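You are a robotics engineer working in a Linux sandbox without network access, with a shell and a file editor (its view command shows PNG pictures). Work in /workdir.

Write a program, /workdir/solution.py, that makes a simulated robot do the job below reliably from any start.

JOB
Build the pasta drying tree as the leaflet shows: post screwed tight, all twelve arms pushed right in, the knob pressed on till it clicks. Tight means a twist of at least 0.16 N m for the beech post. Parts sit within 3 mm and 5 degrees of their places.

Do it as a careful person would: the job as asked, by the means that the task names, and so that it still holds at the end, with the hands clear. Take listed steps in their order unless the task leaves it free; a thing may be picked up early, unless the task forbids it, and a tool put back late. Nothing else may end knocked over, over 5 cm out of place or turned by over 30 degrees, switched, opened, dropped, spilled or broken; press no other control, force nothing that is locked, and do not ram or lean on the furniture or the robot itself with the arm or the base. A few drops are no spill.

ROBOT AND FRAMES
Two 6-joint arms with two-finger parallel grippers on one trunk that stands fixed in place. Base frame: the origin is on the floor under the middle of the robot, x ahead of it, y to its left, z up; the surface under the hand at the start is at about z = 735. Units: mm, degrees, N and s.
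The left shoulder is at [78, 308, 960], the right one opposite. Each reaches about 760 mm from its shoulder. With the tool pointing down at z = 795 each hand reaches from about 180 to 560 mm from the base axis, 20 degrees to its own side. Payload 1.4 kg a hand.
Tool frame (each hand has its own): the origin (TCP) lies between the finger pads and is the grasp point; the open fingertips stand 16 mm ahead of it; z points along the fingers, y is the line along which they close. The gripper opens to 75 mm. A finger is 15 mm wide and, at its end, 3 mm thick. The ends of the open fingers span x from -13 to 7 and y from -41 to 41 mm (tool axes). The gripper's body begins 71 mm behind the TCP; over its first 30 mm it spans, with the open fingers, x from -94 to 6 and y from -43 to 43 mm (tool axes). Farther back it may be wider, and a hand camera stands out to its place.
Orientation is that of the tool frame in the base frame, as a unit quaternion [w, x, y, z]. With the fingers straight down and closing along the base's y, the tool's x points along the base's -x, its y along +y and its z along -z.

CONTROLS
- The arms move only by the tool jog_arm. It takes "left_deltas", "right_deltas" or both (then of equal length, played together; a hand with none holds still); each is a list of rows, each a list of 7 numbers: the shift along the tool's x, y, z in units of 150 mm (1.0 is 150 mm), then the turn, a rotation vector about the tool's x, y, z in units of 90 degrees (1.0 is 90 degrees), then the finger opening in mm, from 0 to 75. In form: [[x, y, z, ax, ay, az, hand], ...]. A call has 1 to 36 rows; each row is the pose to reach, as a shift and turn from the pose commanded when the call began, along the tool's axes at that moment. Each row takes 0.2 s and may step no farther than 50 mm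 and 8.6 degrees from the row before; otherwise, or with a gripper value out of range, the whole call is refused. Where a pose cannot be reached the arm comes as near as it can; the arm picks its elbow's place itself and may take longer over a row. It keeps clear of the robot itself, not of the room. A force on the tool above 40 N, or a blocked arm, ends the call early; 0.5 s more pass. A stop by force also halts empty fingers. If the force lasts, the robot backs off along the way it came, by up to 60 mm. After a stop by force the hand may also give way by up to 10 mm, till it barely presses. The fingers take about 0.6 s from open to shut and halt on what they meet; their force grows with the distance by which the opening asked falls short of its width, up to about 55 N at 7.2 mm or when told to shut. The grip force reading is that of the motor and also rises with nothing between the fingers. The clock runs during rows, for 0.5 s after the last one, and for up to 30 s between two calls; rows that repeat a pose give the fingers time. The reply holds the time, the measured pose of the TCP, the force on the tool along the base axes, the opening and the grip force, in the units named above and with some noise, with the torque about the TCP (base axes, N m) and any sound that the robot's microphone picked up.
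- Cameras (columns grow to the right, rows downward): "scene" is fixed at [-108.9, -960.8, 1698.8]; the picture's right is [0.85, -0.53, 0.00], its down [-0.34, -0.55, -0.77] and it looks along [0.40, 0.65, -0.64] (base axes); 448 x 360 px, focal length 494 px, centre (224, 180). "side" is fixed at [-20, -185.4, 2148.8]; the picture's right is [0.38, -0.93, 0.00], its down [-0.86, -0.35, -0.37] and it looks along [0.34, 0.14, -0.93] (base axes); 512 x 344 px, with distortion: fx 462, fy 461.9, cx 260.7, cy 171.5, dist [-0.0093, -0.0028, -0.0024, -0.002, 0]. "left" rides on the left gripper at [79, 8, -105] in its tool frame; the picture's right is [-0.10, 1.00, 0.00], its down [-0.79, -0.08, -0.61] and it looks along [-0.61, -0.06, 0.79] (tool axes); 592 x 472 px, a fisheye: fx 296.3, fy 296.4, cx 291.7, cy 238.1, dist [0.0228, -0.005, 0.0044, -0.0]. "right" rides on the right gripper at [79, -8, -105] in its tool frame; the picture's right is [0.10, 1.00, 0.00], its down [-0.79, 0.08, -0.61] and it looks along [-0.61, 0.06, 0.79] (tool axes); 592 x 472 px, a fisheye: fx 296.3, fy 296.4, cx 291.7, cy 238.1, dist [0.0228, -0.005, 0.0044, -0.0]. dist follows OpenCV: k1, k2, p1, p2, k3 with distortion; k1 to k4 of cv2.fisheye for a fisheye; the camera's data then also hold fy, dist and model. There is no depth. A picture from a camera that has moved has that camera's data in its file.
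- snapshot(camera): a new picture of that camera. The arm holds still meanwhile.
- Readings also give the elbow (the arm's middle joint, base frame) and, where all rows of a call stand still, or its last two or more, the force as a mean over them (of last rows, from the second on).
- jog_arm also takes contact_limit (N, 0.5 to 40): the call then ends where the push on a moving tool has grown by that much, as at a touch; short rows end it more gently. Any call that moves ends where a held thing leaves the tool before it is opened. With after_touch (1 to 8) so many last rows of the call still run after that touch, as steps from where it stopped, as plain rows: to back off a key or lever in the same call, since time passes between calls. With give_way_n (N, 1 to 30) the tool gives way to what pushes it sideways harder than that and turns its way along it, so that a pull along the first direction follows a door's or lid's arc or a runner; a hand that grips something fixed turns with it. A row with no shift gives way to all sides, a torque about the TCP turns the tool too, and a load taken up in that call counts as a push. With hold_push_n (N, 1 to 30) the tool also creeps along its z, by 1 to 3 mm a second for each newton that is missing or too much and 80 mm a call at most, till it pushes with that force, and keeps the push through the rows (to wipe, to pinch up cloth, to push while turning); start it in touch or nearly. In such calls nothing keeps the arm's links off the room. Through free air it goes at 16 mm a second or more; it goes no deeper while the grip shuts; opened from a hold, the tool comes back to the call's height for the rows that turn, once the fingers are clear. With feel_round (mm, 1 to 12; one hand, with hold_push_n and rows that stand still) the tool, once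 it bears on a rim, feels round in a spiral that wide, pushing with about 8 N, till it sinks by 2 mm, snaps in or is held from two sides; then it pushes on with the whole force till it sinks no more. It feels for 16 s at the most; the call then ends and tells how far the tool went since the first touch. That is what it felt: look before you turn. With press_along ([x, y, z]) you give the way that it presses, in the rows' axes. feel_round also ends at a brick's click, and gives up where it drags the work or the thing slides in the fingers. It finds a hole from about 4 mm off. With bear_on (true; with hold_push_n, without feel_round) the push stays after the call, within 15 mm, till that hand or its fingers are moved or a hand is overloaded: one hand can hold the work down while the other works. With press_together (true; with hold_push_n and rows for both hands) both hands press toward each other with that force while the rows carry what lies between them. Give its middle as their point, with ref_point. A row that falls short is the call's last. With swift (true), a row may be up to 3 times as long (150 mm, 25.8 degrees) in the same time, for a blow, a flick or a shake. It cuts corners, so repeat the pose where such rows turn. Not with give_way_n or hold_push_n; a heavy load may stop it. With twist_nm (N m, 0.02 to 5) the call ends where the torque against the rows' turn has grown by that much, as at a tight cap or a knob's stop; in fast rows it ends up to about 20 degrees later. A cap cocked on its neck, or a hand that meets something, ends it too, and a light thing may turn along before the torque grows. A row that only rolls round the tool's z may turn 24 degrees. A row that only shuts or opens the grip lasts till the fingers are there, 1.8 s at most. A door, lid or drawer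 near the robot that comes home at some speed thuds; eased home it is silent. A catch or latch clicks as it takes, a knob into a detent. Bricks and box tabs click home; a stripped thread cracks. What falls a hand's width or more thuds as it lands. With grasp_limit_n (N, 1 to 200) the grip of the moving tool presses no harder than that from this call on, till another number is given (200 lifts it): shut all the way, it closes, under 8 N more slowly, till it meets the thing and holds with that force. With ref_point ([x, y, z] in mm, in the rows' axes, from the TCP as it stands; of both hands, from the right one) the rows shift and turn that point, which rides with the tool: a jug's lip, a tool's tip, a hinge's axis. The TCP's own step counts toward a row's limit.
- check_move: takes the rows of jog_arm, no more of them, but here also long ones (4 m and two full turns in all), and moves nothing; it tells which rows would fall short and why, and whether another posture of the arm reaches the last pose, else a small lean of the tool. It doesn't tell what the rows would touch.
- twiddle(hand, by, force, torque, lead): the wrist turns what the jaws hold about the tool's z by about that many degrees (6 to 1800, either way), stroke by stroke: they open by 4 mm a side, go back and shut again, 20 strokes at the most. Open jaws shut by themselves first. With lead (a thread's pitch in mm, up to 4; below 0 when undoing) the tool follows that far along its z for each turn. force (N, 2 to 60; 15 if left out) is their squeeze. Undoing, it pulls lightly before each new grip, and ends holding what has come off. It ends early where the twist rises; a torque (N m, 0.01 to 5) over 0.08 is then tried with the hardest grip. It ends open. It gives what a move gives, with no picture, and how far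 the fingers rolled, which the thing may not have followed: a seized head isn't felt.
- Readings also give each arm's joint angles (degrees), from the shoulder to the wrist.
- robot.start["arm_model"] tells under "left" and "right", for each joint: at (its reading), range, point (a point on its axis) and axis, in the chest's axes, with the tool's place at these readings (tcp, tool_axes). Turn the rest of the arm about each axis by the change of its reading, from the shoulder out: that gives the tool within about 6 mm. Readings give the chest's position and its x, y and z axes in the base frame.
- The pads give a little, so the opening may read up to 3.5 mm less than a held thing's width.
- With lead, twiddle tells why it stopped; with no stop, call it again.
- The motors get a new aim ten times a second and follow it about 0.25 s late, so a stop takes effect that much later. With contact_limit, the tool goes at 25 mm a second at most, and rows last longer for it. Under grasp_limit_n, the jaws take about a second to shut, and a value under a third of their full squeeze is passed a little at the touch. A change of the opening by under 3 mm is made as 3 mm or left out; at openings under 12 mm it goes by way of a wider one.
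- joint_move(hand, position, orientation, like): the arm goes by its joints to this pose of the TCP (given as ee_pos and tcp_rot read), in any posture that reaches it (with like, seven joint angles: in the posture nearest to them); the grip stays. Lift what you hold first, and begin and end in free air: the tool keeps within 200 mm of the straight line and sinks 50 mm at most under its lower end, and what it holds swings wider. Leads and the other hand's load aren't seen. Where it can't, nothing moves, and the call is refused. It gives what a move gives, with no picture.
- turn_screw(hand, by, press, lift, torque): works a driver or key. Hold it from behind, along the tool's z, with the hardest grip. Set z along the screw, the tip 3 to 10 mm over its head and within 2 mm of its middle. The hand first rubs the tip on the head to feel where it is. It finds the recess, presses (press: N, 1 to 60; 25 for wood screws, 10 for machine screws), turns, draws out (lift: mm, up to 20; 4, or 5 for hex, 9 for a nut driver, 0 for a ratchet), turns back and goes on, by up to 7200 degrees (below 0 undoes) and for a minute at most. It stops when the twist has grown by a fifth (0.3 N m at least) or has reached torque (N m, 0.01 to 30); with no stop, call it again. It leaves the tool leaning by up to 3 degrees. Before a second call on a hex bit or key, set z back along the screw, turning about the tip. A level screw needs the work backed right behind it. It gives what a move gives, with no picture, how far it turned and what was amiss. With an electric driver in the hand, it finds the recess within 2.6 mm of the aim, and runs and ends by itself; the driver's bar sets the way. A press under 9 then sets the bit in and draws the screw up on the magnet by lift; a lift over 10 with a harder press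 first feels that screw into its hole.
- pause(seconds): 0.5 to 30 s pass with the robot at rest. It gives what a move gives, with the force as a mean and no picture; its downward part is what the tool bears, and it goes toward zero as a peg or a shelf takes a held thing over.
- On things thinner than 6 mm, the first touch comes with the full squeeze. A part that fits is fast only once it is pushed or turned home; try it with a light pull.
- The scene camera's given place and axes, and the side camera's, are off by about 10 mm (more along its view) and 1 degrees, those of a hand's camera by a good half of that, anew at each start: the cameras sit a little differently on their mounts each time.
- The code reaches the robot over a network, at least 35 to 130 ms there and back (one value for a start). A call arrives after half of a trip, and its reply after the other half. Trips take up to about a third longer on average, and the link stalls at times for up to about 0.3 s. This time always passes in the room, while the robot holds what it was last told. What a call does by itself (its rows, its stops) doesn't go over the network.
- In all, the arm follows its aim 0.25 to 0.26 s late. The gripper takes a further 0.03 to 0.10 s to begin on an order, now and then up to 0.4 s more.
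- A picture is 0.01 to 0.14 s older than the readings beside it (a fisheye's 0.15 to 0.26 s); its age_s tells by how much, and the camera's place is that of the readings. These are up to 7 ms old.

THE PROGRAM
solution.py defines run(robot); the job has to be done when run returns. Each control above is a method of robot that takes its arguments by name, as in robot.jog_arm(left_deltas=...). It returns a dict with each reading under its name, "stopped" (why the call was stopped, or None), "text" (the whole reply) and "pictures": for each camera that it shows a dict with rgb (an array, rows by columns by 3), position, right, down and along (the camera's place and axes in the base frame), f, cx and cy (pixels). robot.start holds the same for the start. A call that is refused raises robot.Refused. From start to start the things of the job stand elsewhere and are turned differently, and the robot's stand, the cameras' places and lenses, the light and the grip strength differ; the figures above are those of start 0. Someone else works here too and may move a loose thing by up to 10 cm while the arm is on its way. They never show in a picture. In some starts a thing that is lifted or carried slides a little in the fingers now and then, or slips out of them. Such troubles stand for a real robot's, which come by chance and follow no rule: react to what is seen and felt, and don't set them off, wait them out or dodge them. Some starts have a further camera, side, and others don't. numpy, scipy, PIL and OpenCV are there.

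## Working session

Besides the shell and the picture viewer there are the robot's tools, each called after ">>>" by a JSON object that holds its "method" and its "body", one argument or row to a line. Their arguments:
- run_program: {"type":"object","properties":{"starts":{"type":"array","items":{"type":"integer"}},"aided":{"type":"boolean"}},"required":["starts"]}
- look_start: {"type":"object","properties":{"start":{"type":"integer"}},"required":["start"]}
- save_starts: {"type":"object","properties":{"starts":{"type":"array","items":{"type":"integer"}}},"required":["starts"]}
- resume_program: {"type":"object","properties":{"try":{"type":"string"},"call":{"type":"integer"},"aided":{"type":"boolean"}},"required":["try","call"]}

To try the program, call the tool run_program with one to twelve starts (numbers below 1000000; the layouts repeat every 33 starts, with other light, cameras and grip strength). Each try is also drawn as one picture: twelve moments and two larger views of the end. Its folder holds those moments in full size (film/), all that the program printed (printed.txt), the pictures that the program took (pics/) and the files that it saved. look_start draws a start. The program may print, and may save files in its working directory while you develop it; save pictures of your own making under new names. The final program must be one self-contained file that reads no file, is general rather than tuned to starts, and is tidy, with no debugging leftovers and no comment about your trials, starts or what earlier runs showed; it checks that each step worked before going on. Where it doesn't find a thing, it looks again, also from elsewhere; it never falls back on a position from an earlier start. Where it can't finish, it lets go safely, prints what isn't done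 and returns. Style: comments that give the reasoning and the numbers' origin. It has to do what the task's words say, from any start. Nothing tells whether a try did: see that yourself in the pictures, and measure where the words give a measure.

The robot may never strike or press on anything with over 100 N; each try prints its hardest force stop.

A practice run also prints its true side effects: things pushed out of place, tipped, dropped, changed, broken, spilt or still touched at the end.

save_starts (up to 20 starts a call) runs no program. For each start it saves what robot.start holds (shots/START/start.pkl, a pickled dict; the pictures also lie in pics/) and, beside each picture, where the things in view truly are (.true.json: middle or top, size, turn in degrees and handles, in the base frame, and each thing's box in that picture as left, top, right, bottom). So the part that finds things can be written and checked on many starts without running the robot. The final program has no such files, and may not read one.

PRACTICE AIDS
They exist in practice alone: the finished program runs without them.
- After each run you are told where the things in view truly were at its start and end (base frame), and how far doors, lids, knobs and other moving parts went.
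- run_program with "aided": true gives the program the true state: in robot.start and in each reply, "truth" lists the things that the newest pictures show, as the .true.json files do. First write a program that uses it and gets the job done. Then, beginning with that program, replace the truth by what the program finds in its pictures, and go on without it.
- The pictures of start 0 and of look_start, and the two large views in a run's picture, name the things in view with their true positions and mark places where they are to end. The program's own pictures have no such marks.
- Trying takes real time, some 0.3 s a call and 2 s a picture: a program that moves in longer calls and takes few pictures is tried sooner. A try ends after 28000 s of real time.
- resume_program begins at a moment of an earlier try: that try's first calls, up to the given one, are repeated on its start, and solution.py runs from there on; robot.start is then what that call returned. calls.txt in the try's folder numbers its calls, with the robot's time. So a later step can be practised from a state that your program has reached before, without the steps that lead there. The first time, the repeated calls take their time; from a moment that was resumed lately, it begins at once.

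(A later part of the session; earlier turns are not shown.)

```bash
cd /workdir; cat src/p2_vision.py | sed -n 1,470p
```

```text
# ---------------------------------------------------------------- shapes

Solid = namedtuple("Solid", "colour a b r")     # a cylinder from a to b, or a ball where a == b


def upright(colour, low, high, r):
    return Solid(colour, low * Z, high * Z, r)


def hole_frame(level, half):
    """In the post's frame: origin on the post's axis, z out of the hole, x down the post."""
    return along(heading(HOLE_TURN * level + 180 * half), HOLE_Z[level] * Z, -Z)


def in_hole(level, half, depth=HOLE_DEPTH):
    """In the post's frame: an arm so deep in its hole, where it droops by its play."""
    return hole_frame(level, half) @ frame(spin(1, 2), (POST_R - depth) * Z)


FOOT = [upright("marble", 0, FOOT_RIM, FOOT_R)]
POST = [upright("wood", 0, POST_H, POST_R), upright("wood", POST_H, POST_H + SPIGOT_H, SPIGOT_R)]
DOWEL = [upright("wood", 0, DOWEL_L, DOWEL_R)]
KNOB = [upright("red", 0, COLLAR_H, COLLAR_R), upright("red", BALL_Z, BALL_Z, BALL_R)]
RACK = [Solid("wood", np.array([-DOWEL_L / 2, y, 0]), np.array([DOWEL_L / 2, y, 0]), DOWEL_R)
        for y in RACK_PITCH * (np.arange(6) - 2.5)]
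RACK_RAILS = ([Solid(None, np.array([x, -112, -7]), np.array([x, 112, -7]), 7) for x in (-50, 50)]
              + [Solid(None, np.array([-50, y, -20]), np.array([50, y, -20]), 6) for y in (-105, 105)])
STUD = [upright(None, FOOT_H, FOOT_H + STUD_H, STUD_R)]
TREE = POST + [upright("marble", -FOOT_H, FOOT_RIM - FOOT_H, FOOT_R)]   # in the post's frame
HOLES = [(level, half) for level in range(6) for half in (0, 1)]

# Outline of the open +y finger in the tool frame, as the hand camera sees it: inner edge, outer edge.
FINGER_EDGES = (
    np.array([[4.0, 37.4, 16.2], [-5.3, 37.5, 16.4], [-10.6, 37.6, 10.8], [-18.5, 37.6, 1.7],
              [-36.5, 38.8, -18.6], [-55.3, 40.1, -39.4]]),
    np.array([[6.0, 40.6, 13.7], [6.0, 41.8, 6.6], [6.0, 43.2, -1.6], [6.3, 44.8, -11.1],
              [6.5, 47.2, -17.6], [6.8, 52.9, -32.0], [7.0, 58.0, -44.9]]))
FINGER_TIP = np.array([6.1, 38.8, 15.9])

# Points of an outline: where they are, the way the outline runs, the way off the thing, its colour.
Outline = namedtuple("Outline", "points tangents normals colours")
COLOURS = ("wood", "marble", "red", "dark")


def stretch(colour, points, tangents, normals, keep=slice(None)):
    full = [np.broadcast_to(v, points.shape)[keep] for v in (points, tangents, normals)]
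    return Outline(*full, np.full(len(full[0]), COLOURS.index(colour)))


def solid_outline(solid, eye):
    """The outline of a solid seen from eye, with a point about every 4 pixels."""
    colour, a, b, r = solid
    step = to_segment(eye, a, b) / 75
    turn = np.linspace(0, 360, int(np.clip(2 * np.pi * r / step, 14, 90)), endpoint=False)
    length, sight = norm(b - a), eye - a
    if length == 0:
        ring = heading(turn) @ along(sight)[:3, :3].T
        k = r / norm(sight)
        normals = k * unit(sight) + np.sqrt(1 - k * k) * ring
        return [stretch(colour, a + r * normals, np.cross(ring, sight), normals)]
    axis, found = (b - a) / length, []
    ring = heading(turn) @ along(axis)[:3, :3].T
    for end, outward in ((a, -axis), (b, axis)):
        sight = unit(eye - end - r * ring)
        face, side = sight @ outward, dot(sight, ring)
        on_outline = (face * side < 0) & (abs(side) > 0.25 * np.sqrt(1 - face ** 2))
        rim = end + r * ring - BEVEL * np.where((abs(side) > abs(face))[:, None], ring, outward)
        found.append(stretch(colour, rim, np.cross(axis, ring), ring + outward, on_outline))
    across = eye - a - axis * dot(eye - a, axis)
    k = r / norm(across)
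    if k < 0.9:
        run = np.linspace(3, length - 3, int(np.clip(length / step, 2, 30)))[:, None] * axis
        for side in (1, -1):
            normal = k * unit(across) + side * np.sqrt(1 - k * k) * np.cross(axis, unit(across))
            found.append(stretch(colour, a + run + r * normal, axis, normal))
    return found


def hole_outline(hole, eye):
    """The mouth of a hole in the post's round side, where it faces the eye."""
    down, side, out = hole_frame(*hole)[:3, :3].T
    c, s = heading(np.arange(0, 360, 22.5))[:, :2].T[..., None]
    facing = DOWEL_R * s * side + np.sqrt(POST_R ** 2 - (DOWEL_R * s) ** 2) * out
    points = HOLE_Z[hole[0]] * Z + DOWEL_R * c * down + facing
    return stretch("wood", points, c * side - s * down, -c * down - s * side,
                   dot(unit(facing), unit(eye - points)) > 0.4)


def finger_outline():
    found = []
    for mirror in ([1, 1, 1], [1, -1, 1]):
        for edge, way in zip(FINGER_EDGES, (-Y, Y)):
            run = np.diff(edge * mirror, axis=0)
            found += [stretch("dark", edge[:-1] * mirror + t * run, run, way * mirror)
                      for t in (0.17, 0.5, 0.83)]
        found.append(stretch("dark", np.tile(FINGER_TIP * mirror, (3, 1)), Y, X + Z))
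    return found


def hidden(eye, points, solids, grow):
    """Which points lie behind or inside one of the solids, grown by so many mm."""
    if not solids:
        return np.zeros(len(points), bool)
    a, b, r = (np.array([s[i] for s in solids]) for i in (1, 2, 3))
    axis, length, start, ray = unit(b - a), norm(b - a), eye - a, points - eye
    start_along, ray_along = dot(start, axis), ray @ axis.T + 1e-9
    A = dot(ray, ray)[:, None] - ray_along ** 2 + 1e-9
    B = ray @ start.T - ray_along * start_along
    root = B * B - A * (dot(start, start) - start_along ** 2 - (r + grow) ** 2)
    half = np.sqrt(np.maximum(root, 0))
    ends = np.where(length > 0, grow, 1.0)
    t0, t1 = (-ends - start_along) / ray_along, (length + ends - start_along) / ray_along
    enter = np.maximum(np.maximum((-B - half) / A, np.minimum(t0, t1)), 0)
    leave = np.minimum(np.minimum((-B + half) / A, np.maximum(t0, t1)), 1)
    return (leave > enter).any(1)


class Thing:
    """A rigid part. Its pose is in the base frame, or in the tool frame of the arm that holds it."""

    def __init__(self, name, solids, slot=None, frame_=(), width=0.0, weight=0.0):
        self.name, self.solids, self.slot = name, list(solids), slot
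        self.width, self.weight = width, weight     # mm where it is gripped, and kg
        self.frame = list(frame_)               # solids that are in the way, but not fitted to pictures
        self.pose, self.holder, self.holes = None, None, []
        self.fast = False                       # whether it stays where it is when it is let go
        self.freedom = np.ones(6)               # how it moves when it is disturbed

    def world(self):
        return self.holder.tool() @ self.pose if self.holder else self.pose

    def solids_at(self, pose, frames=False):
        return [Solid(s.colour, carry(pose, s.a), carry(pose, s.b), s.r)
                for s in self.solids + self.frame * frames]

    def outline(self, pose, eye, others=()):
        """The visible outline in the base frame; without solids the thing is the open fingers."""
        local = carry(inv(pose), eye)
        found = [part for s in self.solids for part in solid_outline(s, local)]
        found += [hole_outline(hole, local) for hole in self.holes]
        points, tangents, normals, colours = map(np.concatenate, zip(*(found or finger_outline())))
        keep = ~hidden(local, points, self.solids, -BEVEL) & ~hidden(local, points, self.frame, 2)
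        points = carry(pose, points)
        keep &= ~hidden(eye, points, others, 0.5)
        R = pose[:3, :3].T
        return Outline(points[keep], unit(tangents[keep]) @ R, unit(normals[keep]) @ R, colours[keep])


# ---------------------------------------------------------------- pictures

def sample(image, uv):
    uv = np.asarray(uv, np.float32)
    if uv.size == 0:
        return np.zeros(uv.shape[:-1] + image.shape[2:], np.float32)
    values = cv2.remap(image, uv.reshape(len(uv), -1, 2), None, cv2.INTER_LINEAR)
    return values.reshape(uv.shape[:-1] + image.shape[2:])


class View:
    """One picture of a hand camera, with maps of how much each pixel looks like each material."""

    def __init__(self, arm, picture):
        self.arm, self.rgb = arm, np.asarray(picture["rgb"], np.float32)
        self.focal = np.array([picture["f"], picture["fy"]])
        self.centre, self.dist = np.array([picture["cx"], picture["cy"]]), picture["dist"]
        axes = np.column_stack([picture[k] for k in ("right", "down", "along")])
        self.q = arm.heed(frame(axes, picture["position"]) @ inv(arm.mount))
        self.classify()

    def classify(self):
        """Colours are taken relative to the table's green, which cancels cast and exposure."""
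        r, g, b = cv2.split(np.log(cv2.GaussianBlur(self.rgb, (0, 0), 0.6) + 4))
        red, blue = r - g, b - g
        if self.arm.green is None:
            table = ((red + blue < -0.28) & (red < -0.04) & (blue < 0)) & (g > 3.5)
            self.arm.green = np.median([red[table], blue[table], g[table]], axis=1)
        red, blue = red - self.arm.green[0], blue - self.arm.green[1]
        self.table = (ramp(abs(red + 0.02), 0.15, 0.11) * ramp(abs(blue), 0.13, 0.09)).astype(np.float32)
        sure = (abs(red) < 0.05) & (abs(blue) < 0.04)
        light = g - (np.median(g[sure]) if sure.mean() > 0.03 else self.arm.green[2])
        # Against the green, (red, blue) is (0.23, 0.13) for anything grey, (0.45, -0.15) for beech,
        # beyond (0.55, -0.2) and darker for the racks, and (1.3, 0) for the knob.
        grey = ramp(red - blue, 0.36, 0.26) * ramp(red + blue, 0.14, 0.24)
        wood = (ramp(red - blue, 0.3, 0.42) * ramp(red, 0.16, 0.26) * ramp(red, 0.85, 0.72)
                * ramp(light - 2.5 * (red - 0.5), -0.35, -0.1))
        self.maps = np.dstack([wood, grey * ramp(light, -0.7, -0.4), ramp(red + 0.5 * blue, 0.62, 0.8),
                               ramp(light, -0.1, -0.5)]).astype(np.float32)
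        self.soft = cv2.GaussianBlur(self.maps, (0, 0), 2)
        self.light = light.astype(np.float32)
        # Left out: the black grippers, and the picture's border and dark corners.
        rows, columns = np.indices(g.shape)
        blind = (grey > 0.3) & (light < -0.3) | (light < -1.6)
        blind = cv2.morphologyEx(blind.astype(np.uint8), cv2.MORPH_OPEN, np.ones((5, 5)))
        blind |= np.hypot(columns - self.centre[0], rows - self.centre[1]) > 1.08 * self.focal[0]
        self.clear = 1 - cv2.dilate(blind, np.ones((5, 5)), borderValue=1).astype(np.float32)

    def camera(self):
        return self.arm.camera(self.q)

    def project(self, camera, points):
        """Pixels of points in the base frame, by OpenCV's fisheye model."""
        local = (points - place(camera)) @ camera[:3, :3]
        off = norm(local[..., :2]) + 1e-9
        t = np.minimum(np.arctan2(off, local[..., 2]), 1.5)
        bent = t * np.polyval(list(self.dist[::-1]) + [1], t * t)
        return self.centre + self.focal * local[..., :2] * (bent / off)[..., None]

    def trace(self, camera, outline):
        """An outline's pixels, and its normals in the picture."""
        uv = self.project(camera, outline.points)
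        run = unit(self.project(camera, outline.points + 0.1 * outline.tangents) - uv)
        normals = run[:, ::-1] * [1, -1]
        off = self.project(camera, outline.points + 0.1 * outline.normals) - uv
        return uv, normals * np.sign(dot(off, normals))[:, None]

    def share(self, maps, uv, colours):
        """How much each pixel is of its point's colour; uv has one row for each point."""
        return sample(maps, uv)[np.arange(len(uv)), ..., colours]

    def edges(self, uv, normals, colours, reach):
        """How far along each normal the colour ends, to a fraction of a pixel, and whether it does."""
        steps = np.arange(-reach - 3, reach + 3.1, 0.5)
        line = uv[:, None] + steps[:, None] * normals[:, None]
        profile = cv2.GaussianBlur(sample(self.rgb, line), (7, 1), 1.2)
        slope = norm(profile[:, 2:] - profile[:, :-2])
        inside, light = self.share(self.maps, line, colours), sample(self.light, line)
        before, peak, after = slope[:, 3:-5], slope[:, 4:-4], slope[:, 5:-3]
        # Beech also ends at a step to something darker, the fingers at one to something lighter.
        drop = (light[:, :-10] - light[:, 10:]) * np.array([1, 0, 0, -1])[colours][:, None]
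        ends = (inside[:, :-10] > 0.4) & ((inside[:, 10:] < 0.4) | (drop > 0.35))
        score = peak * (ends & (peak >= before) & (peak >= after) & (peak > 5))
        best = (score * np.exp(-0.5 * (steps[5:-5] / reach) ** 2)).argmax(1)
        a, b, c, found = (v[np.arange(len(uv)), best] for v in (before, peak, after, score))
        return steps[5:-5][best] + 0.25 * (a - c) / np.minimum(a - 2 * b + c, -1e-6), found > 0

    def likeness(self, thing, pose):
        """Summed over the outline: the thing's colour just inside, less that just outside."""
        camera = self.camera()
        outline = thing.outline(pose, place(camera))
        uv, normals = self.trace(camera, outline)
        inner, outer = (self.share(self.soft, uv + k * normals, outline.colours) for k in (-2.5, 2.5))
        return (sample(self.clear, uv) * (inner - outer - 0.2)).sum()


# ---------------------------------------------------------------- estimation

# An arm's errors. Means and spreads are those found by fitting this model to pictures of the racks.
OFFSET, WANDER, SAG, BASE, MOUNT, BIAS = (slice(a, b) for a, b in
                                          ((0, 6), (6, 12), (12, 17), (17, 23), (23, 29), (29, 30)))
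ERRORS = 30
WANDER_SPREAD = np.array([0.1, 0.08, 0.1, 0.15, 0.2, 0.2])
WANDER_RANGE = 40.0                             # joint travel over which the wander is forgotten
ERROR_MEAN = np.r_[0, 0.3, 0.1, np.zeros(9), 0.03, 0.03, 0.5, 0.9, -0.6, 0, 0, 0, 0, -1, np.zeros(8)]
ERROR_SPREAD = np.r_[0.7, 0.7, 0.6, 2.6, 1.8, 3.0,          # joint offsets
                     WANDER_SPREAD,                         # what changes from posture to posture
                     0.03, 0.04, 0.2, 0.3, 0.5,             # sag of joints 2 to 6 per N m
                     20, 20, 20, 0.15, 0.3, 0.1,            # the shoulder's shift and tilt
                     3.5, 3.5, 7.0, 0.35, 0.35, 0.35,       # the camera's on its mount
                     0.3]                                   # pixels by which blur moves an edge
TRUE_AT = np.array([430.0, 300, 820])           # pointing down here, a hand's place reads true to 1 mm
GEAR_PLAY = np.array([0.09, 0.02, 0.0, 0.01, 0.03, 0.04])
PICTURE_SPREAD = np.array([0.15, 0.15, 0.15, 0.05, 0.05, 0.05, 0.12])   # anew with each picture
SURPRISE = 30.0                                 # squared deviations beyond which a fit is doubted
EDGE_SPREAD, EDGE_COUNT = 0.35, 40              # pixels; neighbours err alike, so few count in full
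# How much of an outline fits a picture, how far off it was, and the filter's step and covariance by it.
Fit = namedtuple("Fit", "share surprising twist correction P")


def lever(axes, points, centre):
    """Twists at centre (one a column) for a degree about each axis through its point."""
    return np.vstack([np.cross(axes, centre - points).T * RAD, axes.T])


def mover(pose, centre):
    """Twists at centre for shifts along, and turns about, the axes of a pose."""
    axes = pose[:3, :3]
    return np.hstack([np.vstack([axes, np.zeros((3, 3))]), lever(axes.T, place(pose), centre)])


class Arm:
    """One arm: what it reads, what it was told, and where it truly is."""

    def __init__(self, name, slot):
        self.name, self.slot, self.side = name, slot, 1 if name == "left" else -1
        # The camera's nominal place on the tool, from the task text.
        mirror = np.array([1, self.side, 1])
        self.mount = along([-0.609, -0.0596, 0.791] * mirror, [79.1, 7.8, -104.5] * mirror,
                           [-0.0973, 0.9953, 0] * mirror * self.side)
        self.error, self.green, self.seen_at = ERROR_MEAN.copy(), None, np.zeros(6)
        self.read = self.q = self.told = self.force = self.torque = None
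        self.width = self.grip = 75.0
        self.load = 0.0
        self.trust = 30                         # how many readings in free air the told pose is worth

    def heed(self, pose):
        """Takes a reading of the tool's pose. The links trail the motors by the gears' play."""
        self.read = joints_for(self.side, pose)
        self.q = np.clip(self.read if self.q is None else self.q, self.read - GEAR_PLAY, self.read + GEAR_PLAY)
        return self.q

    def memory(self, q):
        return np.exp(-norm(q - self.seen_at) / WANDER_RANGE)

    def bend(self, q):
        """True joint angles less the read ones."""
        sag = np.r_[0, self.error[SAG]] * weight_torques(*chain(self.side, q), self.load)
        return self.error[OFFSET] + self.memory(q) * self.error[WANDER] + sag

    def base(self):
        shift, tilt = self.error[BASE].reshape(2, 3)
        return shifted(swung(frame(), SHOULDER * [1, self.side, 1], tilt), shift)

    def tool(self, q=None):
        q = self.q if q is None else q
        return self.base() @ chain(self.side, q + self.bend(q))[0]

    def camera(self, q=None):
        return self.tool(q) @ self.mount @ nudged(frame(), self.error[MOUNT])

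    def reading_for(self, T):
        """The joint readings at which the tool truly is at T."""
        q = joints_for(self.side, inv(self.base()) @ T)
        return q - self.bend(q - self.bend(q))

    def rough_reading_for(self, T):
        """The same for many poses at once, without the sag."""
        return joints_for(self.side, inv(self.base()) @ T) - self.error[OFFSET]

    def influence(self, q, centre):
        """The tool's twist at centre for a unit of each error."""
        tool, points, axes = chain(self.side, q + self.bend(q))
        joints = lever(axes @ self.base()[:3, :3].T, carry(self.base(), points), centre)
        S = np.zeros((6, ERRORS))
        S[:, OFFSET] = S[:, WANDER] = joints
        S[:, SAG] = (joints * weight_torques(tool, points, axes, self.load))[:, 1:]
        S[:, BASE] = mover(frame(p=SHOULDER * [1, self.side, 1]), centre)
        return S


class Tracker:
    """The Kalman filter over the arms' errors and the things' poses."""

    def __init__(self):
        self.arms = [Arm("left", 0), Arm("right", ERRORS)]
        self.things = []
        self.P = np.diag(np.tile(ERROR_SPREAD, 2) ** 2)
        self.random = np.random.default_rng(0)
        for arm in self.arms:
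            at = TRUE_AT * [1, arm.side, 1]
            q, S = joints_for(arm.side, frame(TOOL_DOWN, at)), np.zeros((3, 2 * ERRORS))
            S[:, arm.slot:arm.slot + ERRORS] = arm.influence(q, at)[:3]
            S[:, arm.slot:arm.slot + ERRORS][:, WANDER] = 0
            gain = self.P @ S.T @ np.linalg.inv(S @ self.P @ S.T + np.eye(3))
            self.P -= gain @ S @ self.P
            self.correct(gain @ (at - place(arm.tool(q))))

    def add(self, name, solids, frame_=(), **sizes):
        thing = Thing(name, solids, len(self.P), frame_, **sizes)
        self.things.append(thing)
        self.P = np.pad(self.P, (0, 6))
        return thing

    def put(self, thing, pose, spread, holder=None):
        """Gives a thing a new pose; spread is that of its shifts and turns in the base frame."""
        rows = slice(thing.slot, thing.slot + 6)
        self.P[rows] = self.P[:, rows] = 0
        thing.pose, thing.holder = (inv(holder.tool()) @ pose if holder else pose), holder
        thing.freedom = np.asarray(spread) / max(spread)
        self.loosen(thing, spread)

    def loosen(self, thing, spread, about=None):
        """Allows for the thing having moved by about so much, along and round the axes of a pose."""
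        about = frame(p=place(thing.world())) if about is None else about
        M = mover(inv(thing.holder.tool()) @ about if thing.holder else about, place(thing.pose)) * spread
        self.P[thing.slot:thing.slot + 6, thing.slot:thing.slot + 6] += M @ M.T

    def tie(self, thing, view):
        """A thing found in one picture shares that picture's errors in place and azimuth."""
        rows = slice(thing.slot, thing.slot + 6)
        S = self.influence(view, thing, place(thing.pose))[:6] * np.array([[1, 1, 0, 0, 0, 1]]).T
        S[:, rows] = 0
        F = np.eye(len(self.P))
        F[rows] -= S
        self.P = F @ self.P @ F.T

    def solids(self, without=(), frames=False):
        return [s for t in self.things if t.pose is not None and t not in without
                for s in t.solids_at(t.world(), frames)]

    def drift(self, arm, q):
        """What a picture told about the wander fades as the joints move on."""
        kept = 0.97 * arm.memory(q)
        rows = arm.slot + np.arange(ERRORS)[WANDER]
        arm.error[WANDER] *= kept
        self.P[rows] *= kept
        self.P[:, rows] *= kept
        self.P[rows, rows] += (1 - kept ** 2) * WANDER_SPREAD ** 2
        arm.seen_at = q

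    def influence(self, view, thing, centre):
        """How the states move a thing against the camera (six rows) and its edges (the seventh)."""
        arm, S = view.arm, np.zeros((7, len(self.P)))
        own = S[:, arm.slot:arm.slot + ERRORS]
        own[:6] -= arm.influence(view.q, centre)
        own[:6, MOUNT] -= mover(view.camera(), centre)
        own[6, BIAS] = thing.slot is not None
        axes = np.eye(3)
        if thing.holder:
            q = view.q if thing.holder is arm else thing.holder.q
            S[:6, thing.holder.slot:thing.holder.slot + ERRORS] += thing.holder.influence(q, centre)
            axes = thing.holder.tool(q)[:3, :3]
        if thing.slot is not None:
            S[:6, thing.slot:thing.slot + 6] = np.kron(np.eye(2), axes)
        return S

    @staticmethod
    def pixel_moves(view, camera, points, centre):
        """How each point's pixel moves with a twist at centre: points x 2 x 6."""
        uv = view.project(camera, points)
        by_shift = np.stack([view.project(camera, points + 0.1 * e) - uv for e in (X, Y, Z)], -1) / 0.1
        return np.concatenate([by_shift, np.cross((points - centre)[:, None], by_shift) * RAD], -1)

    def search(self, view, camera, outline, centre, C):
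        """Among twists drawn from the covariance C, the one that lays the outline best on its colour."""
        uv, normals = view.trace(camera, outline)
        J = self.pixel_moves(view, camera, outline.points, centre)
        root, best = np.linalg.cholesky(C), np.zeros(6)
        pixels = np.sqrt(np.median(((J @ root) ** 2).sum((1, 2))))
        scale = 1.4
        while scale * pixels > 1.5:
            draws = best + scale * self.random.normal(size=(500, 6)) * (np.arange(500) > 0)[:, None]
            moved = uv[:, None] + np.swapaxes(J @ root @ draws.T, 1, 2)
            inner, outer = (view.share(view.soft, moved + k * normals[:, None], outline.colours)
                            for k in (-3, 3))
            best = draws[((inner - outer).mean(0) - 0.004 * dot(draws, draws)).argmax()]
            scale *= 0.45
        return root @ best

    def match(self, view, thing):
        """Fits a thing's outline to a picture; None where too little of the thing is in view."""
        arm, camera = view.arm, view.camera()
        pose = arm.tool(view.q) @ thing.pose if thing.holder is arm else thing.world()
        centre, eye = place(pose), place(camera)
        if thing.solids and max(s.r for s in thing.solids) * view.focal[0] < 3.3 * norm(centre - eye):
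            return None
        others = self.solids([thing], frames=True) if thing.solids else []
        S = self.influence(view, thing, centre)
        C = S @ self.P @ S.T + np.diag(PICTURE_SPREAD ** 2 + np.r_[[norm(centre - eye) / 1000] * 3, 0, 0, 0, 0] ** 2)
        bias = arm.error[BIAS][0] if thing.solids else 0
        change = np.zeros(7)
        for reach in (None, 4, 3, 2, 2):
            outline = thing.outline(nudged(pose, change), eye, others)
            uv, normals = view.trace(camera, outline)
            shown = sample(view.clear, uv - (2 if thing.solids else -5) * normals) > 0.9
            if thing.solids:
                shown &= sample(view.clear, uv + normals) > 0.9
            if shown.sum() < 14:
                return None
            outline, uv, normals = Outline(*(v[shown] for v in outline)), uv[shown], normals[shown]
            if reach is None:
                change[:6] = self.search(view, camera, outline, centre, C[:6, :6])
                continue
            offsets, found = view.edges(uv, normals, outline.colours, reach)
            moves = self.pixel_moves(view, camera, outline.points, centre + change[:3])
            J = np.c_[np.einsum("ni,nij->nj", normals, moves), np.ones(len(uv))]
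            wanted = offsets - bias + J[:, :6] @ change[:6]
            for tolerance in (reach / 2, reach / 4, reach / 4):
                weights = found / (1 + ((wanted - J @ change) / tolerance) ** 2)
```

```bash
cd /workdir; sed -n 470,530p src/p2_vision.py; python3 pic.py 020_start25 221 525 2>&1 | tail -2; W=160 ./lg.sh 020_start25 520 526 'route|viewpoint' | cut -c1-160 | tail -8
```

```text
                weights = found / (1 + ((wanted - J @ change) / tolerance) ** 2)
                weights *= min(1, EDGE_COUNT / (found.sum() + 1)) / EDGE_SPREAD ** 2
                H = J.T @ (J * weights[:, None])
                damp = np.linalg.inv(np.eye(7) + H @ C)
                pull = damp @ J.T @ (weights * wanted)
                change = C @ pull
        fits = found & (abs(wanted - J @ change) < 1)
        blended = (view.share(view.maps, uv + 2.5 * normals, outline.colours) > 0.4) & ~found
        blended &= view.share(view.maps, uv - 2.5 * normals, outline.colours) > 0.4
        share = fits.sum() / max(14, len(uv) - 0.7 * blended.sum())
        dbg_see(view, thing, uv, fits, share, change, pull @ change, wanted - J @ change)  #D
        K = self.P @ S.T
        return Fit(share * (fits.sum() >= 10), pull @ change > SURPRISE, change, K @ pull, self.P - K @ damp @ H @ K.T)

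    def learn(self, fit):
        self.P = (fit.P + fit.P.T) / 2
        self.correct(fit.correction)

    def see(self, view, thing, doubt=True):
        """Learns from a thing's outline if half of it fits; returns the share that does, or None."""
        fit = self.match(view, thing)
        if fit and fit.surprising:
            # Rather than bend the arms' model to it, suppose that the thing has moved.
            if not (doubt and thing.solids and fit.share > 0.6):
                return 0.0
            self.loosen(thing, thing.freedom * (1 + norm(fit.twist[:3]) + norm(fit.twist[3:6])))
            return self.see(view, thing, doubt=False)
        if fit and fit.share >= 0.5:
            self.learn(fit)
        return fit and fit.share

    def correct(self, change):
        for arm in self.arms:
            arm.error += change[arm.slot:arm.slot + ERRORS]
        for thing in self.things:
            if thing.pose is not None:
                thing.pose = nudged(thing.pose, change[thing.slot:thing.slot + 6])

    def see_fingers(self, view):
        """The open fingers show how the camera sits on its mount."""
        fingers = Thing("fingers", [])
        fingers.pose, fingers.holder = frame(), view.arm
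        return self.see(view, fingers)


# ---------------------------------------------------------------- finding things

CELL = 3.0                                      # the maps from above cover what the arms can reach
GRID = np.stack(np.meshgrid(np.arange(120, 780, CELL), np.arange(-690, 690, CELL), [0.0],
                            indexing="ij"), -1)[:, :, 0]


def from_above(views, height, known=()):
    """Maps of the colours, and of bare table, on a level plane, as seen past the known solids."""
    total, weight = 0, 1e-3
    for view in views:
        camera = view.camera()
        uv = view.project(camera, GRID + height * Z)
        slant = unit(place(camera) - GRID - height * Z)[..., 2]
        w = sample(view.clear, uv) * np.maximum(slant, 0) ** 2
        w *= ~hidden(place(camera), (GRID + height * Z).reshape(-1, 3), known, 2.5).reshape(w.shape)
[524] play l rows=1 t=876.2 at [253.8 439.7 1040.7] lag [-0.6 -0.1 -0. -0.3 -0.3 0.3] F [-1.4 -0.8 -1.] w 10.6 
[524] play r rows=1 t=876.2 at [258. -442.5 1044.] lag [-1.8 -1.6 -0.4 -0.1 0.1 -0.3] F [1.6 0. -0.1] w 10.9 
[525] TRUTH marbl[368,-45,752,-56,0] dowel[421,14,928,-132,23] dowel[274,450,1031,32,5] dowel[444,-21,904,-163,23] dowel[447,-59,880,170,23] dowel[386,32,952,-1
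[525] see l dowel n=56 share=0.59 m=14 res=0.26 [-0.56 -0.27 0.38 0.26 -0.28 -0.11 0.22] held off [-3.5 -0.4 -7.]
[525] see l dowel n=56 share=0.63 m=5 res=0.14 [1.03 0.86 11.71 3.2 -5.1 0.01 0.06] held off [-2.4 0.2 -3.]
[525] see l dowel n=56 share=0.65 m=1 res=0.23 [1.02 0.9 12.22 3.3 -5.27 0.02 0.05] held off [-2.4 0.2 -2.8]
[525] MISHAP Traceback (most recent call last):
[526] play l rows=8 t=878.9 at [340.5 491.7 791.8] lag [0.4 -0.2 -2.1 -0.1 -0.2 -0.5] F [-2.1 -0.6 0.7] w 10.6 
```

View /workdir/v/m.png

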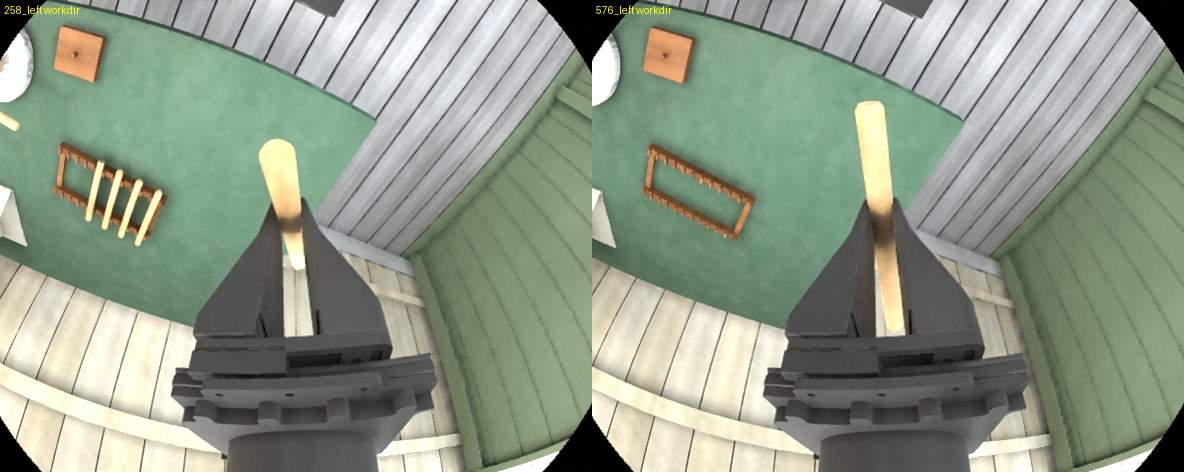

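```bash
cd /workdir; cat replay.py go.py; ls runs/020_start25 | head -40; cat build.py
```

```text
"""replay.py rundir [exp=..] [ck=..]: runs the current sources on a try's recorded replies (draws the fits into v/)"""
import sys,json,glob,subprocess,os,numpy as np,cv2
from PIL import Image
def load(d,extra=()):
    f=f'/tmp/dev_sol{os.getpid()}.py'
    subprocess.run(['python3','/workdir/build.py','out='+f,*extra],check=True)
    g={'__name__':'sol'}; exec(compile(open(f).read(),f,'exec'),g); return g
class Done(BaseException): pass
class Fake:
    class Refused(Exception): pass
    def __init__(s,d,first=0,g=None):
        s.G=g
        s.L=[json.loads(l) for l in open(d+'/calls.jsonl')]; s.P={}
        for f in sorted(glob.glob(d+'/pics/*t.json')): s.P.setdefault(tuple(json.load(open(f))['position']),[]).append(f[:-5]+'.png')
        s.start=s.L[0]['r']; s.L=[l for l in s.L[1:] if l['n']>first]
    def __getattr__(s,name):
        if name.startswith('__'): raise AttributeError(name)
        def call(**kw):
            def sig(n,k): return (n,k.get('camera'),sorted(x for x in k if x!='swift'),[round(v[-1][6]/4) for x,v in sorted(k.items()) if 'deltas' in x])
            size=lambda k:max([len(v) for x,v in k.items() if 'deltas' in x],default=0)
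            small=lambda k:0<size(k)<=3 and 'grasp_limit_n' not in k
            same=lambda l:sig(l['name'],l['kw'])==sig(name,kw) and abs(size(l['kw'])-size(kw))<=max(1,size(kw)//3)
            k=0
            while k<min(4,len(s.L)-1) and not same(s.L[k]) and small(s.L[k]['kw']): k+=1
            if not s.L or not same(s.L[k]):
                if small(kw) and s.__dict__.get('last'): s.G['DBG']['n']-=1; return s.last
                if not s.L or s.L[0]['name']!=name or s.L[0]['kw'].get('camera')!=kw.get('camera'): raise Done(f'{name} vs {s.L[0]["name"] if s.L else None} at {s.L and s.L[0]["n"]}')
                k=0
            del s.L[:k]; s.G['DBG']['n']=s.L[0]['n']; r=s.L.pop(0)['r']
            if name=='jog_arm': s.last=r
            for c,p in r.get('pictures',{}).items():
                fs=s.P[tuple(p['position'])]; p['rgb']=np.array(Image.open(fs.pop(0) if len(fs)>1 else fs[0]).convert('RGB'))
            return r
        return call
def drawer(g,tag=''):
    D={}
    def draw(v,t,uv,fits):
        n=getattr(v,'n',None) or g['DBG']['n']; v.n=n
        if n not in D: D[n]=cv2.resize(v.rgb.astype(np.uint8),None,fx=2,fy=2,interpolation=cv2.INTER_CUBIC)
        for q,f in zip(uv,fits): cv2.circle(D[n],tuple((q*2+.5).round().astype(int)),1,(0,60,255) if f else (255,0,255),-1)
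    g['DBG']['draw']=draw
    return lambda:[Image.fromarray(im).save(f'/workdir/v/r{tag}{n}.png') for n,im in D.items()]
if __name__=='__main__':
    d=os.path.abspath(glob.glob(sys.argv[1])[0]); g=load(d,sys.argv[2:]); os.makedirs('/tmp/rp',exist_ok=True); os.chdir('/tmp/rp'); save=drawer(g)
    try: g['run'](Fake(d,g.get('FIRST_CALL',0),g))
    except Done as e: print('replay ended:',e)
    save()
def experiment(job):
    fails = 0
    while job.steps_left() and fails < 4:
        if not job.attempt(job.next_step):
            fails += 1; job.attempt(job.recover, job.survey)
    job.attempt(lambda: job.recover(giving_up=True))
calls.jsonl
calls.txt
ck_115_fit_level0.bin
ck_129_lined0.bin
ck_12_erect_post0.bin
ck_148_lined0.bin
ck_167_fit_level1.bin
ck_190_lined1.bin
ck_206_lined1.bin
ck_239_fit_level1.bin
ck_252_lined1.bin
ck_268_fit_level2.bin
ck_282_lined2.bin
ck_300_fit_level3.bin
ck_314_lined3.bin
ck_331_fit_level4.bin
ck_345_fit_level4.bin
ck_359_fit_level4.bin
ck_375_lined4.bin
ck_394_fit_level5.bin
ck_419_lined5.bin
ck_433_lined5.bin
ck_456_lined5.bin
ck_476_lined5.bin
ck_490_lined5.bin
ck_516_fit_level5.bin
ck_541_fit_level5.bin
ck_79_screw_post0.bin
dbg.txt
film
film.png
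pics
printed.txt
solution.py
"""build.py [final] [exp=file.py] [ck=path.bin] [out=path]"""
import sys,re,base64,glob
a=dict(x.split('=') if '=' in x else (x,1) for x in sys.argv[1:])
P=[open(f).read() for f in sorted(glob.glob('/workdir/src/p[0-9]_*.py'))]
if 'final' in a:
    s=''.join(l for l in ''.join(P).splitlines(True) if not l.rstrip().endswith('#D'))
else:
    s=P[0]+open('/workdir/src/dev_head.py').read()+''.join(P[1:])
    if 'exp' in a: s+='\n'+open(a['exp']).read()
    if 'ck' in a:
        f=glob.glob(a['ck'])[0]; n=int(f.split('ck_')[-1].split('_')[0]); s+=f'\nSTATE="{base64.b64encode(open(f,"rb").read()).decode()}"\nFIRST_CALL={n}\n'; print(f,n)
    s+=open('/workdir/src/dev_tail.py').read()
compile(s,'solution.py','exec'); open(a.get('out','/workdir/solution.py'),'w').write(s)
```

```bash
cd /workdir; cat > t_one.py <<'E'
"""t_one.py run ck call : class maps of one picture"""
import sys,json,glob,numpy as np,cv2
from PIL import Image
import replay
g=replay.load('.')
d='/workdir/runs/'+sys.argv[1]
g['DBG']['robot']=None
job=g['restore'](open(glob.glob(d+f'/ck_{sys.argv[2]}_*')[0],'rb').read())
F=replay.Fake(d,0,g); outs=[]
for n in sys.argv[3:]:
    r=[l for l in F.L if l['n']==int(n)][0]['r']; (c,p),=r['pictures'].items()
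    p['rgb']=np.array(Image.open(F.P[tuple(p['position'])][0]).convert('RGB'))
    arm=job.arms[c=='right']; v=g['View'](arm,p)
    x0,x1,y0,y1=200,380,80,350
    o=np.hstack([v.rgb[y0:y1,x0:x1],np.dstack([v.maps[...,0],v.maps[...,1],v.clear*0.4])[y0:y1,x0:x1]*255]).astype(np.uint8)
    outs.append(cv2.resize(o,None,fx=2,fy=2,interpolation=cv2.INTER_NEAREST))
    print(arm.green,[v.rgb[y,x] for x,y in ((277,155),(281,180),(295,250),(297,290))])
Image.fromarray(np.hstack(outs)).save('v/m.png')
E
python3 t_one.py 020_start25 206 221 525
```

```text
[-0.25 -0.18  5.01] [array([254., 253., 190.], dtype=float32), array([254., 239., 170.], dtype=float32), array([254., 255., 207.], dtype=float32), array([207., 200., 180.], dtype=float32)]
[-0.25 -0.18  5.01] [array([255., 254., 190.], dtype=float32), array([253., 254., 198.], dtype=float32), array([147., 120.,  86.], dtype=float32), array([253., 214., 156.], dtype=float32)]
```

View /workdir/v/m.png

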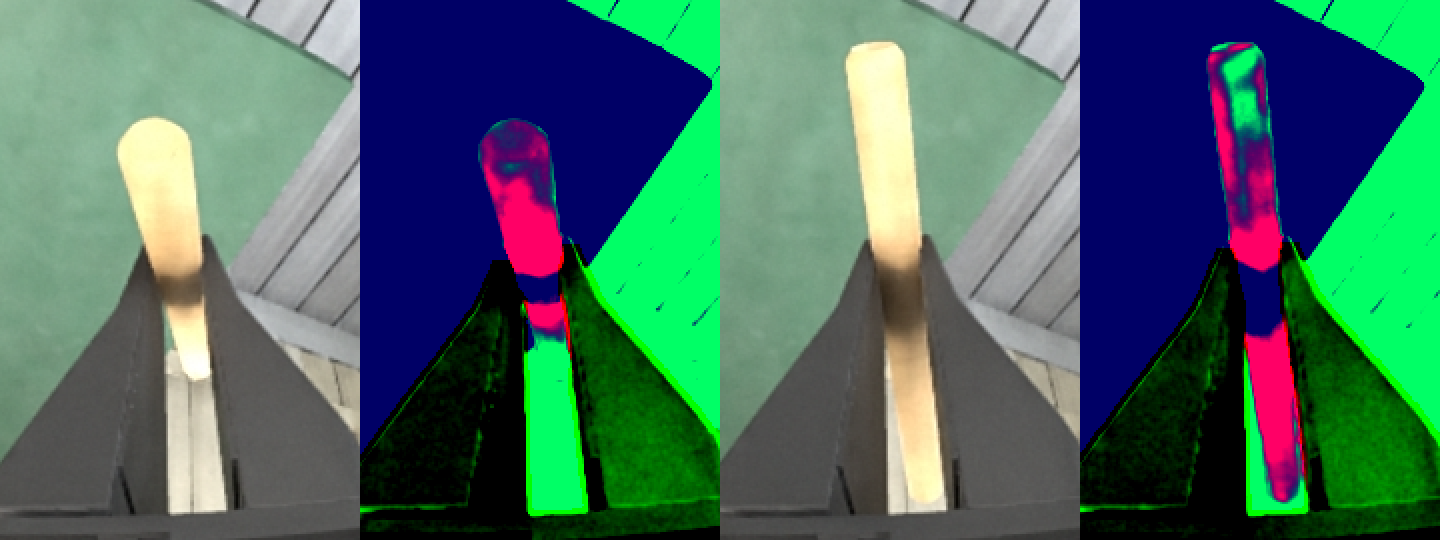

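```bash
cd /workdir; python3 - <<'E'
from sub import sub
sub(2,"""        red, blue = red - self.arm.green[0], blue - self.arm.green[1]
""","""        red, blue = red - self.arm.green[0], blue - self.arm.green[1]
        # In a highlight red is the first to clip; there it is told from blue, between grey and beech.
        red = np.where(self.rgb[..., 0] > 245, np.maximum(red, 0.36 - blue), red)
""")
E
cat > t_clip.py <<'E'
"""old control flow, each match also with the new classifier"""
import sys,os,copy,numpy as np,replay,collections
new=replay.load('.')
for name in sys.argv[1:]:
    d='/workdir/runs/'+name
    g={'__name__':'sol'}; exec(compile(open(d+'/solution.py').read(),'old','exec'),g)
    T=g['Tracker']; m0=T.match; R=collections.defaultdict(list)
    def match(s,view,thing):
        if not hasattr(view,'alt'):
            view.alt=copy.copy(view); new['View'].classify(view.alt)
        st=s.random.bit_generator.state; f=g['DBG']['file']; g['DBG']['file']=None
        b=m0(s,view.alt,thing); s.random.bit_generator.state=st; g['DBG']['file']=f
        a=m0(s,view,thing)
        if a and b: R[thing.name+('H' if thing.holder else '')].append((a.share,b.share))
        return a
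    T.match=match; os.makedirs('/tmp/rp'+name,exist_ok=True); os.chdir('/tmp/rp'+name)
    try: g['run'](replay.Fake(d,0,g))
    except replay.Done as e: print(name,'ended',e)
    print(name,' | '.join(f'{k} {len(v)} {np.mean(v,0)[0]:.2f}>{np.mean(v,0)[1]:.2f} +{sum(b>a+.1 for a,b in v)} -{sum(b<a-.1 for a,b in v)}' for k,v in R.items()),flush=True)
E
(timeout 560 python3 t_clip.py 020_start25 020_start41 > /tmp/a.txt 2>&1 &  timeout 560 python3 t_clip.py 020_start30 020_start56 020_start17 > /tmp/b.txt 2>&1; wait); grep -h start /tmp/a.txt /tmp/b.txt | cut -c1-400
```

```text
020_start25 fingersH 32 0.98>0.98 +0 -0 | rack 14 0.81>0.95 +6 -0 | dowel 216 0.74>0.87 +72 -0 | foot 22 0.94>0.94 +0 -0 | post 14 0.75>0.87 +5 -0 | knob 35 0.89>0.89 +0 -0 | knobH 6 0.65>0.65 +0 -0 | postH 23 0.70>0.74 +3 -0 | tree 119 0.89>0.90 +0 -0 | dowelH 99 0.74>0.82 +36 -0
020_start41 fingersH 32 0.86>0.86 +0 -0 | rack 16 0.98>0.98 +0 -0 | dowel 250 0.95>0.95 +0 -0 | foot 19 0.86>0.86 +0 -0 | post 19 0.89>0.89 +0 -0 | knob 41 0.77>0.77 +0 -0 | knobH 15 0.78>0.78 +0 -0 | postH 14 0.69>0.69 +0 -0 | tree 245 0.82>0.82 +0 -0 | dowelH 37 0.79>0.81 +5 -0
020_start30 fingersH 12 0.98>0.98 +0 -0 | rack 14 0.99>0.99 +0 -0 | dowel 167 0.93>0.93 +0 -0 | foot 44 0.87>0.87 +0 -0 | post 16 0.94>0.94 +0 -0 | knob 15 0.88>0.88 +0 -0 | knobH 22 0.79>0.79 +0 -0 | postH 105 0.55>0.55 +0 -0 | tree 87 0.84>0.84 +0 -0 | dowelH 26 0.88>0.88 +0 -0
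020_start56 fingersH 16 0.98>0.98 +0 -0 | rack 16 0.90>0.98 +6 -0 | dowel 188 0.85>0.90 +28 -0 | foot 17 0.94>0.94 +0 -0 | post 16 0.84>0.88 +3 -0 | knob 20 0.90>0.90 +0 -0 | knobH 21 0.73>0.73 +0 -0 | postH 18 0.66>0.66 +0 -0 | tree 93 0.87>0.87 +0 -0 | dowelH 47 0.77>0.91 +27 -0
020_start17 fingersH 8 0.96>0.96 +0 -0 | rack 14 0.98>0.98 +0 -0 | dowel 121 0.94>0.94 +0 -0 | foot 15 0.92>0.92 +0 -0 | post 14 0.94>0.94 +0 -0 | knob 11 0.88>0.88 +0 -0 | knobH 21 0.77>0.77 +0 -0 | postH 18 0.71>0.71 +0 -0 | tree 68 0.89>0.89 +0 -0 | dowelH 24 0.85>0.85 +0 -0
```

```bash
cd /workdir; cat > t_draw.py <<'E'
"""t_draw.py run n.. : replays a try's own solution.py and draws the fits of these calls into v/m.png"""
import sys,os,glob,numpy as np,replay,subprocess
d='/workdir/runs/'+sys.argv[1]; N=[int(n) for n in sys.argv[2:]]
g={'__name__':'sol'}; exec(compile(open(d+'/solution.py').read(),'old','exec'),g)
first=max([0]+[n for n in (int(f.split('ck_')[-1].split('_')[0]) for f in glob.glob(d+'/ck_*') if 'lined' not in f) if n<min(N)])
if first:
    import base64; g['STATE']=base64.b64encode(open(glob.glob(d+f'/ck_{first}_*')[0],'rb').read()); g['FIRST_CALL']=first
os.makedirs('/tmp/rp',exist_ok=True); os.chdir('/tmp/rp'); save=replay.drawer(g)
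F=replay.Fake(d,first,g); F.L=[l for l in F.L if l['n']<=max(N)]
try: g['run'](F)
except replay.Done as e: pass
save()
subprocess.run(['python3','/workdir/mont.py','/workdir/v/m.png',str(min(len(N),2)),'1' if len(N)==1 else '0.7',*[f'/workdir/v/r{n}.png' for n in N]])
E
cat mont.py | head -20; python3 t_draw.py 020_start30 50; rm -f v/r*.png
```

```text
import sys
from PIL import Image, ImageDraw
# mont.py out cols scale [crop=l,t,r,b] files...
out,cols,sc=sys.argv[1],int(sys.argv[2]),float(sys.argv[3]); fs=sys.argv[4:]; crop=None
if fs[0].startswith('crop='): crop=tuple(map(int,fs[0][5:].split(','))); fs=fs[1:]
ims=[]
for f in fs:
    im=Image.open(f).convert('RGB')
    if crop: im=im.crop(crop)
    im=im.resize((int(im.width*sc),int(im.height*sc)),Image.BICUBIC); ImageDraw.Draw(im).text((4,4),f.split('/')[-1][:-4]+' '+(f.split('/')[1] if f.count('/')>1 else ''),fill=(255,255,0)); ims.append(im)
w=max(i.width for i in ims); h=max(i.height for i in ims)
W=Image.new('RGB',(w*cols,h*((len(ims)+cols-1)//cols)))
for i,im in enumerate(ims): W.paste(im,((i%cols)*w,(i//cols)*h))
W.save(out)Traceback (most recent call last):
  File "/workdir/mont.py", line 8, in <module>
    im=Image.open(f).convert('RGB')
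       ~~~~~~~~~~^^^
    fp = builtins.open(filename, "rb")
FileNotFoundError: [Errno 2] No such file or directory: '/workdir/v/r50.png'
```

View /workdir/v/m.png

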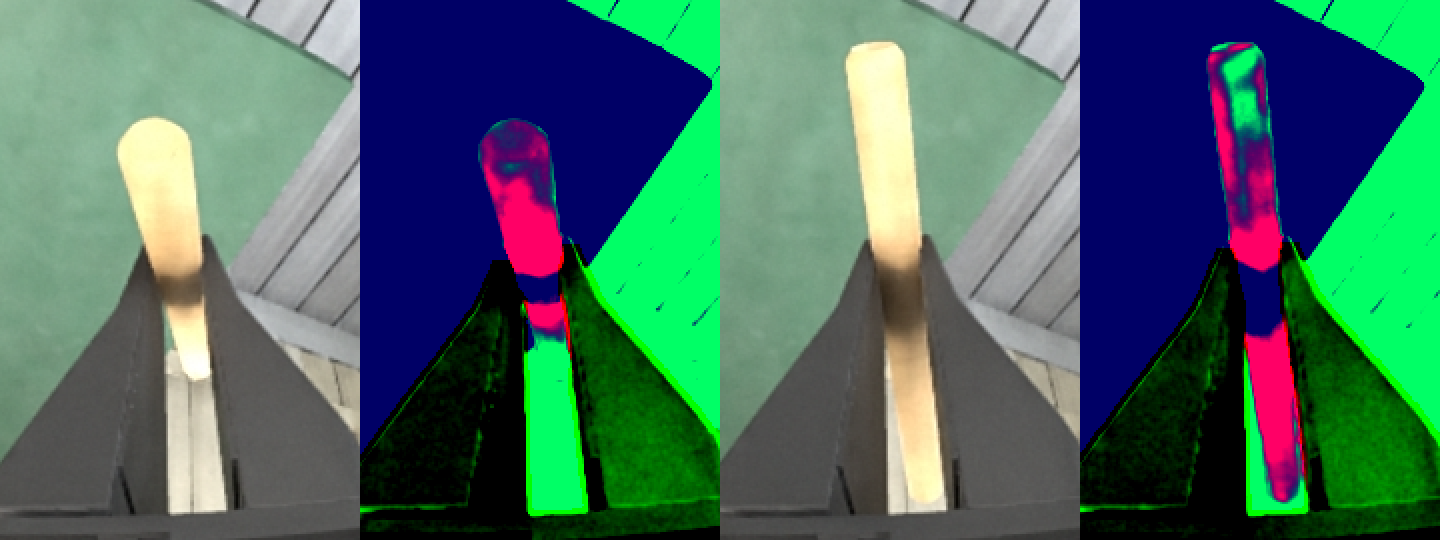

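```bash
cd /workdir; sed -i 's/except replay.Done as e: pass/except replay.Done as e: print(e)/' t_draw.py; python3 t_draw.py 020_start30 50 2>&1 | head -5; tail -3 /tmp/rp/dbg.txt | cut -c1-200; ls runs/020_start30 | head -30 | tr '\n' ' '
```

```text
Traceback (most recent call last):
  File "/workdir/mont.py", line 8, in <module>
    im=Image.open(f).convert('RGB')
       ~~~~~~~~~~^^^
[13] play l rows=10 t=22.6 at [ 258.3  436.8 1038.5] lag [  21.8 -116.7   12.7    1.2   -1.7  -29.2] F [ 0.4 -0.2  1.1] w 75.0   
[13] play r rows=10 t=22.6 at [ 404.6 -361.2 1046.3] lag [-126.1   41.     8.6   16.6    9.6  -77.9] F [-0.2 -0.5  0.5] w 75.0   
calls.jsonl calls.txt ck_109_erect_post0.bin ck_12_erect_post0.bin ck_160_screw_post0.bin ck_226_fit_level0.bin ck_240_lined0.bin ck_256_fit_level1.bin ck_270_lined1.bin ck_287_fit_level2.bin ck_301_lined2.bin ck_321_fit_level3.bin ck_335_lined3.bin ck_354_lined3.bin ck_372_fit_level4.bin ck_386_lined4.bin ck_404_fit_level5.bin ck_418_lined5.bin ck_429_press_knob6.bin dbg.txt film film.png pics printed.txt solution.py 
```

```bash
cd /workdir; sed -i "s/g\['FIRST_CALL'\]=first/g['FIRST_CALL']=first; exec(open('\/workdir\/go.py').read(),g)/" t_draw.py; python3 t_draw.py 020_start30 50 2>&1 | head -5; rm -f v/r*.png
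```

```text
snapshot vs None at []
```

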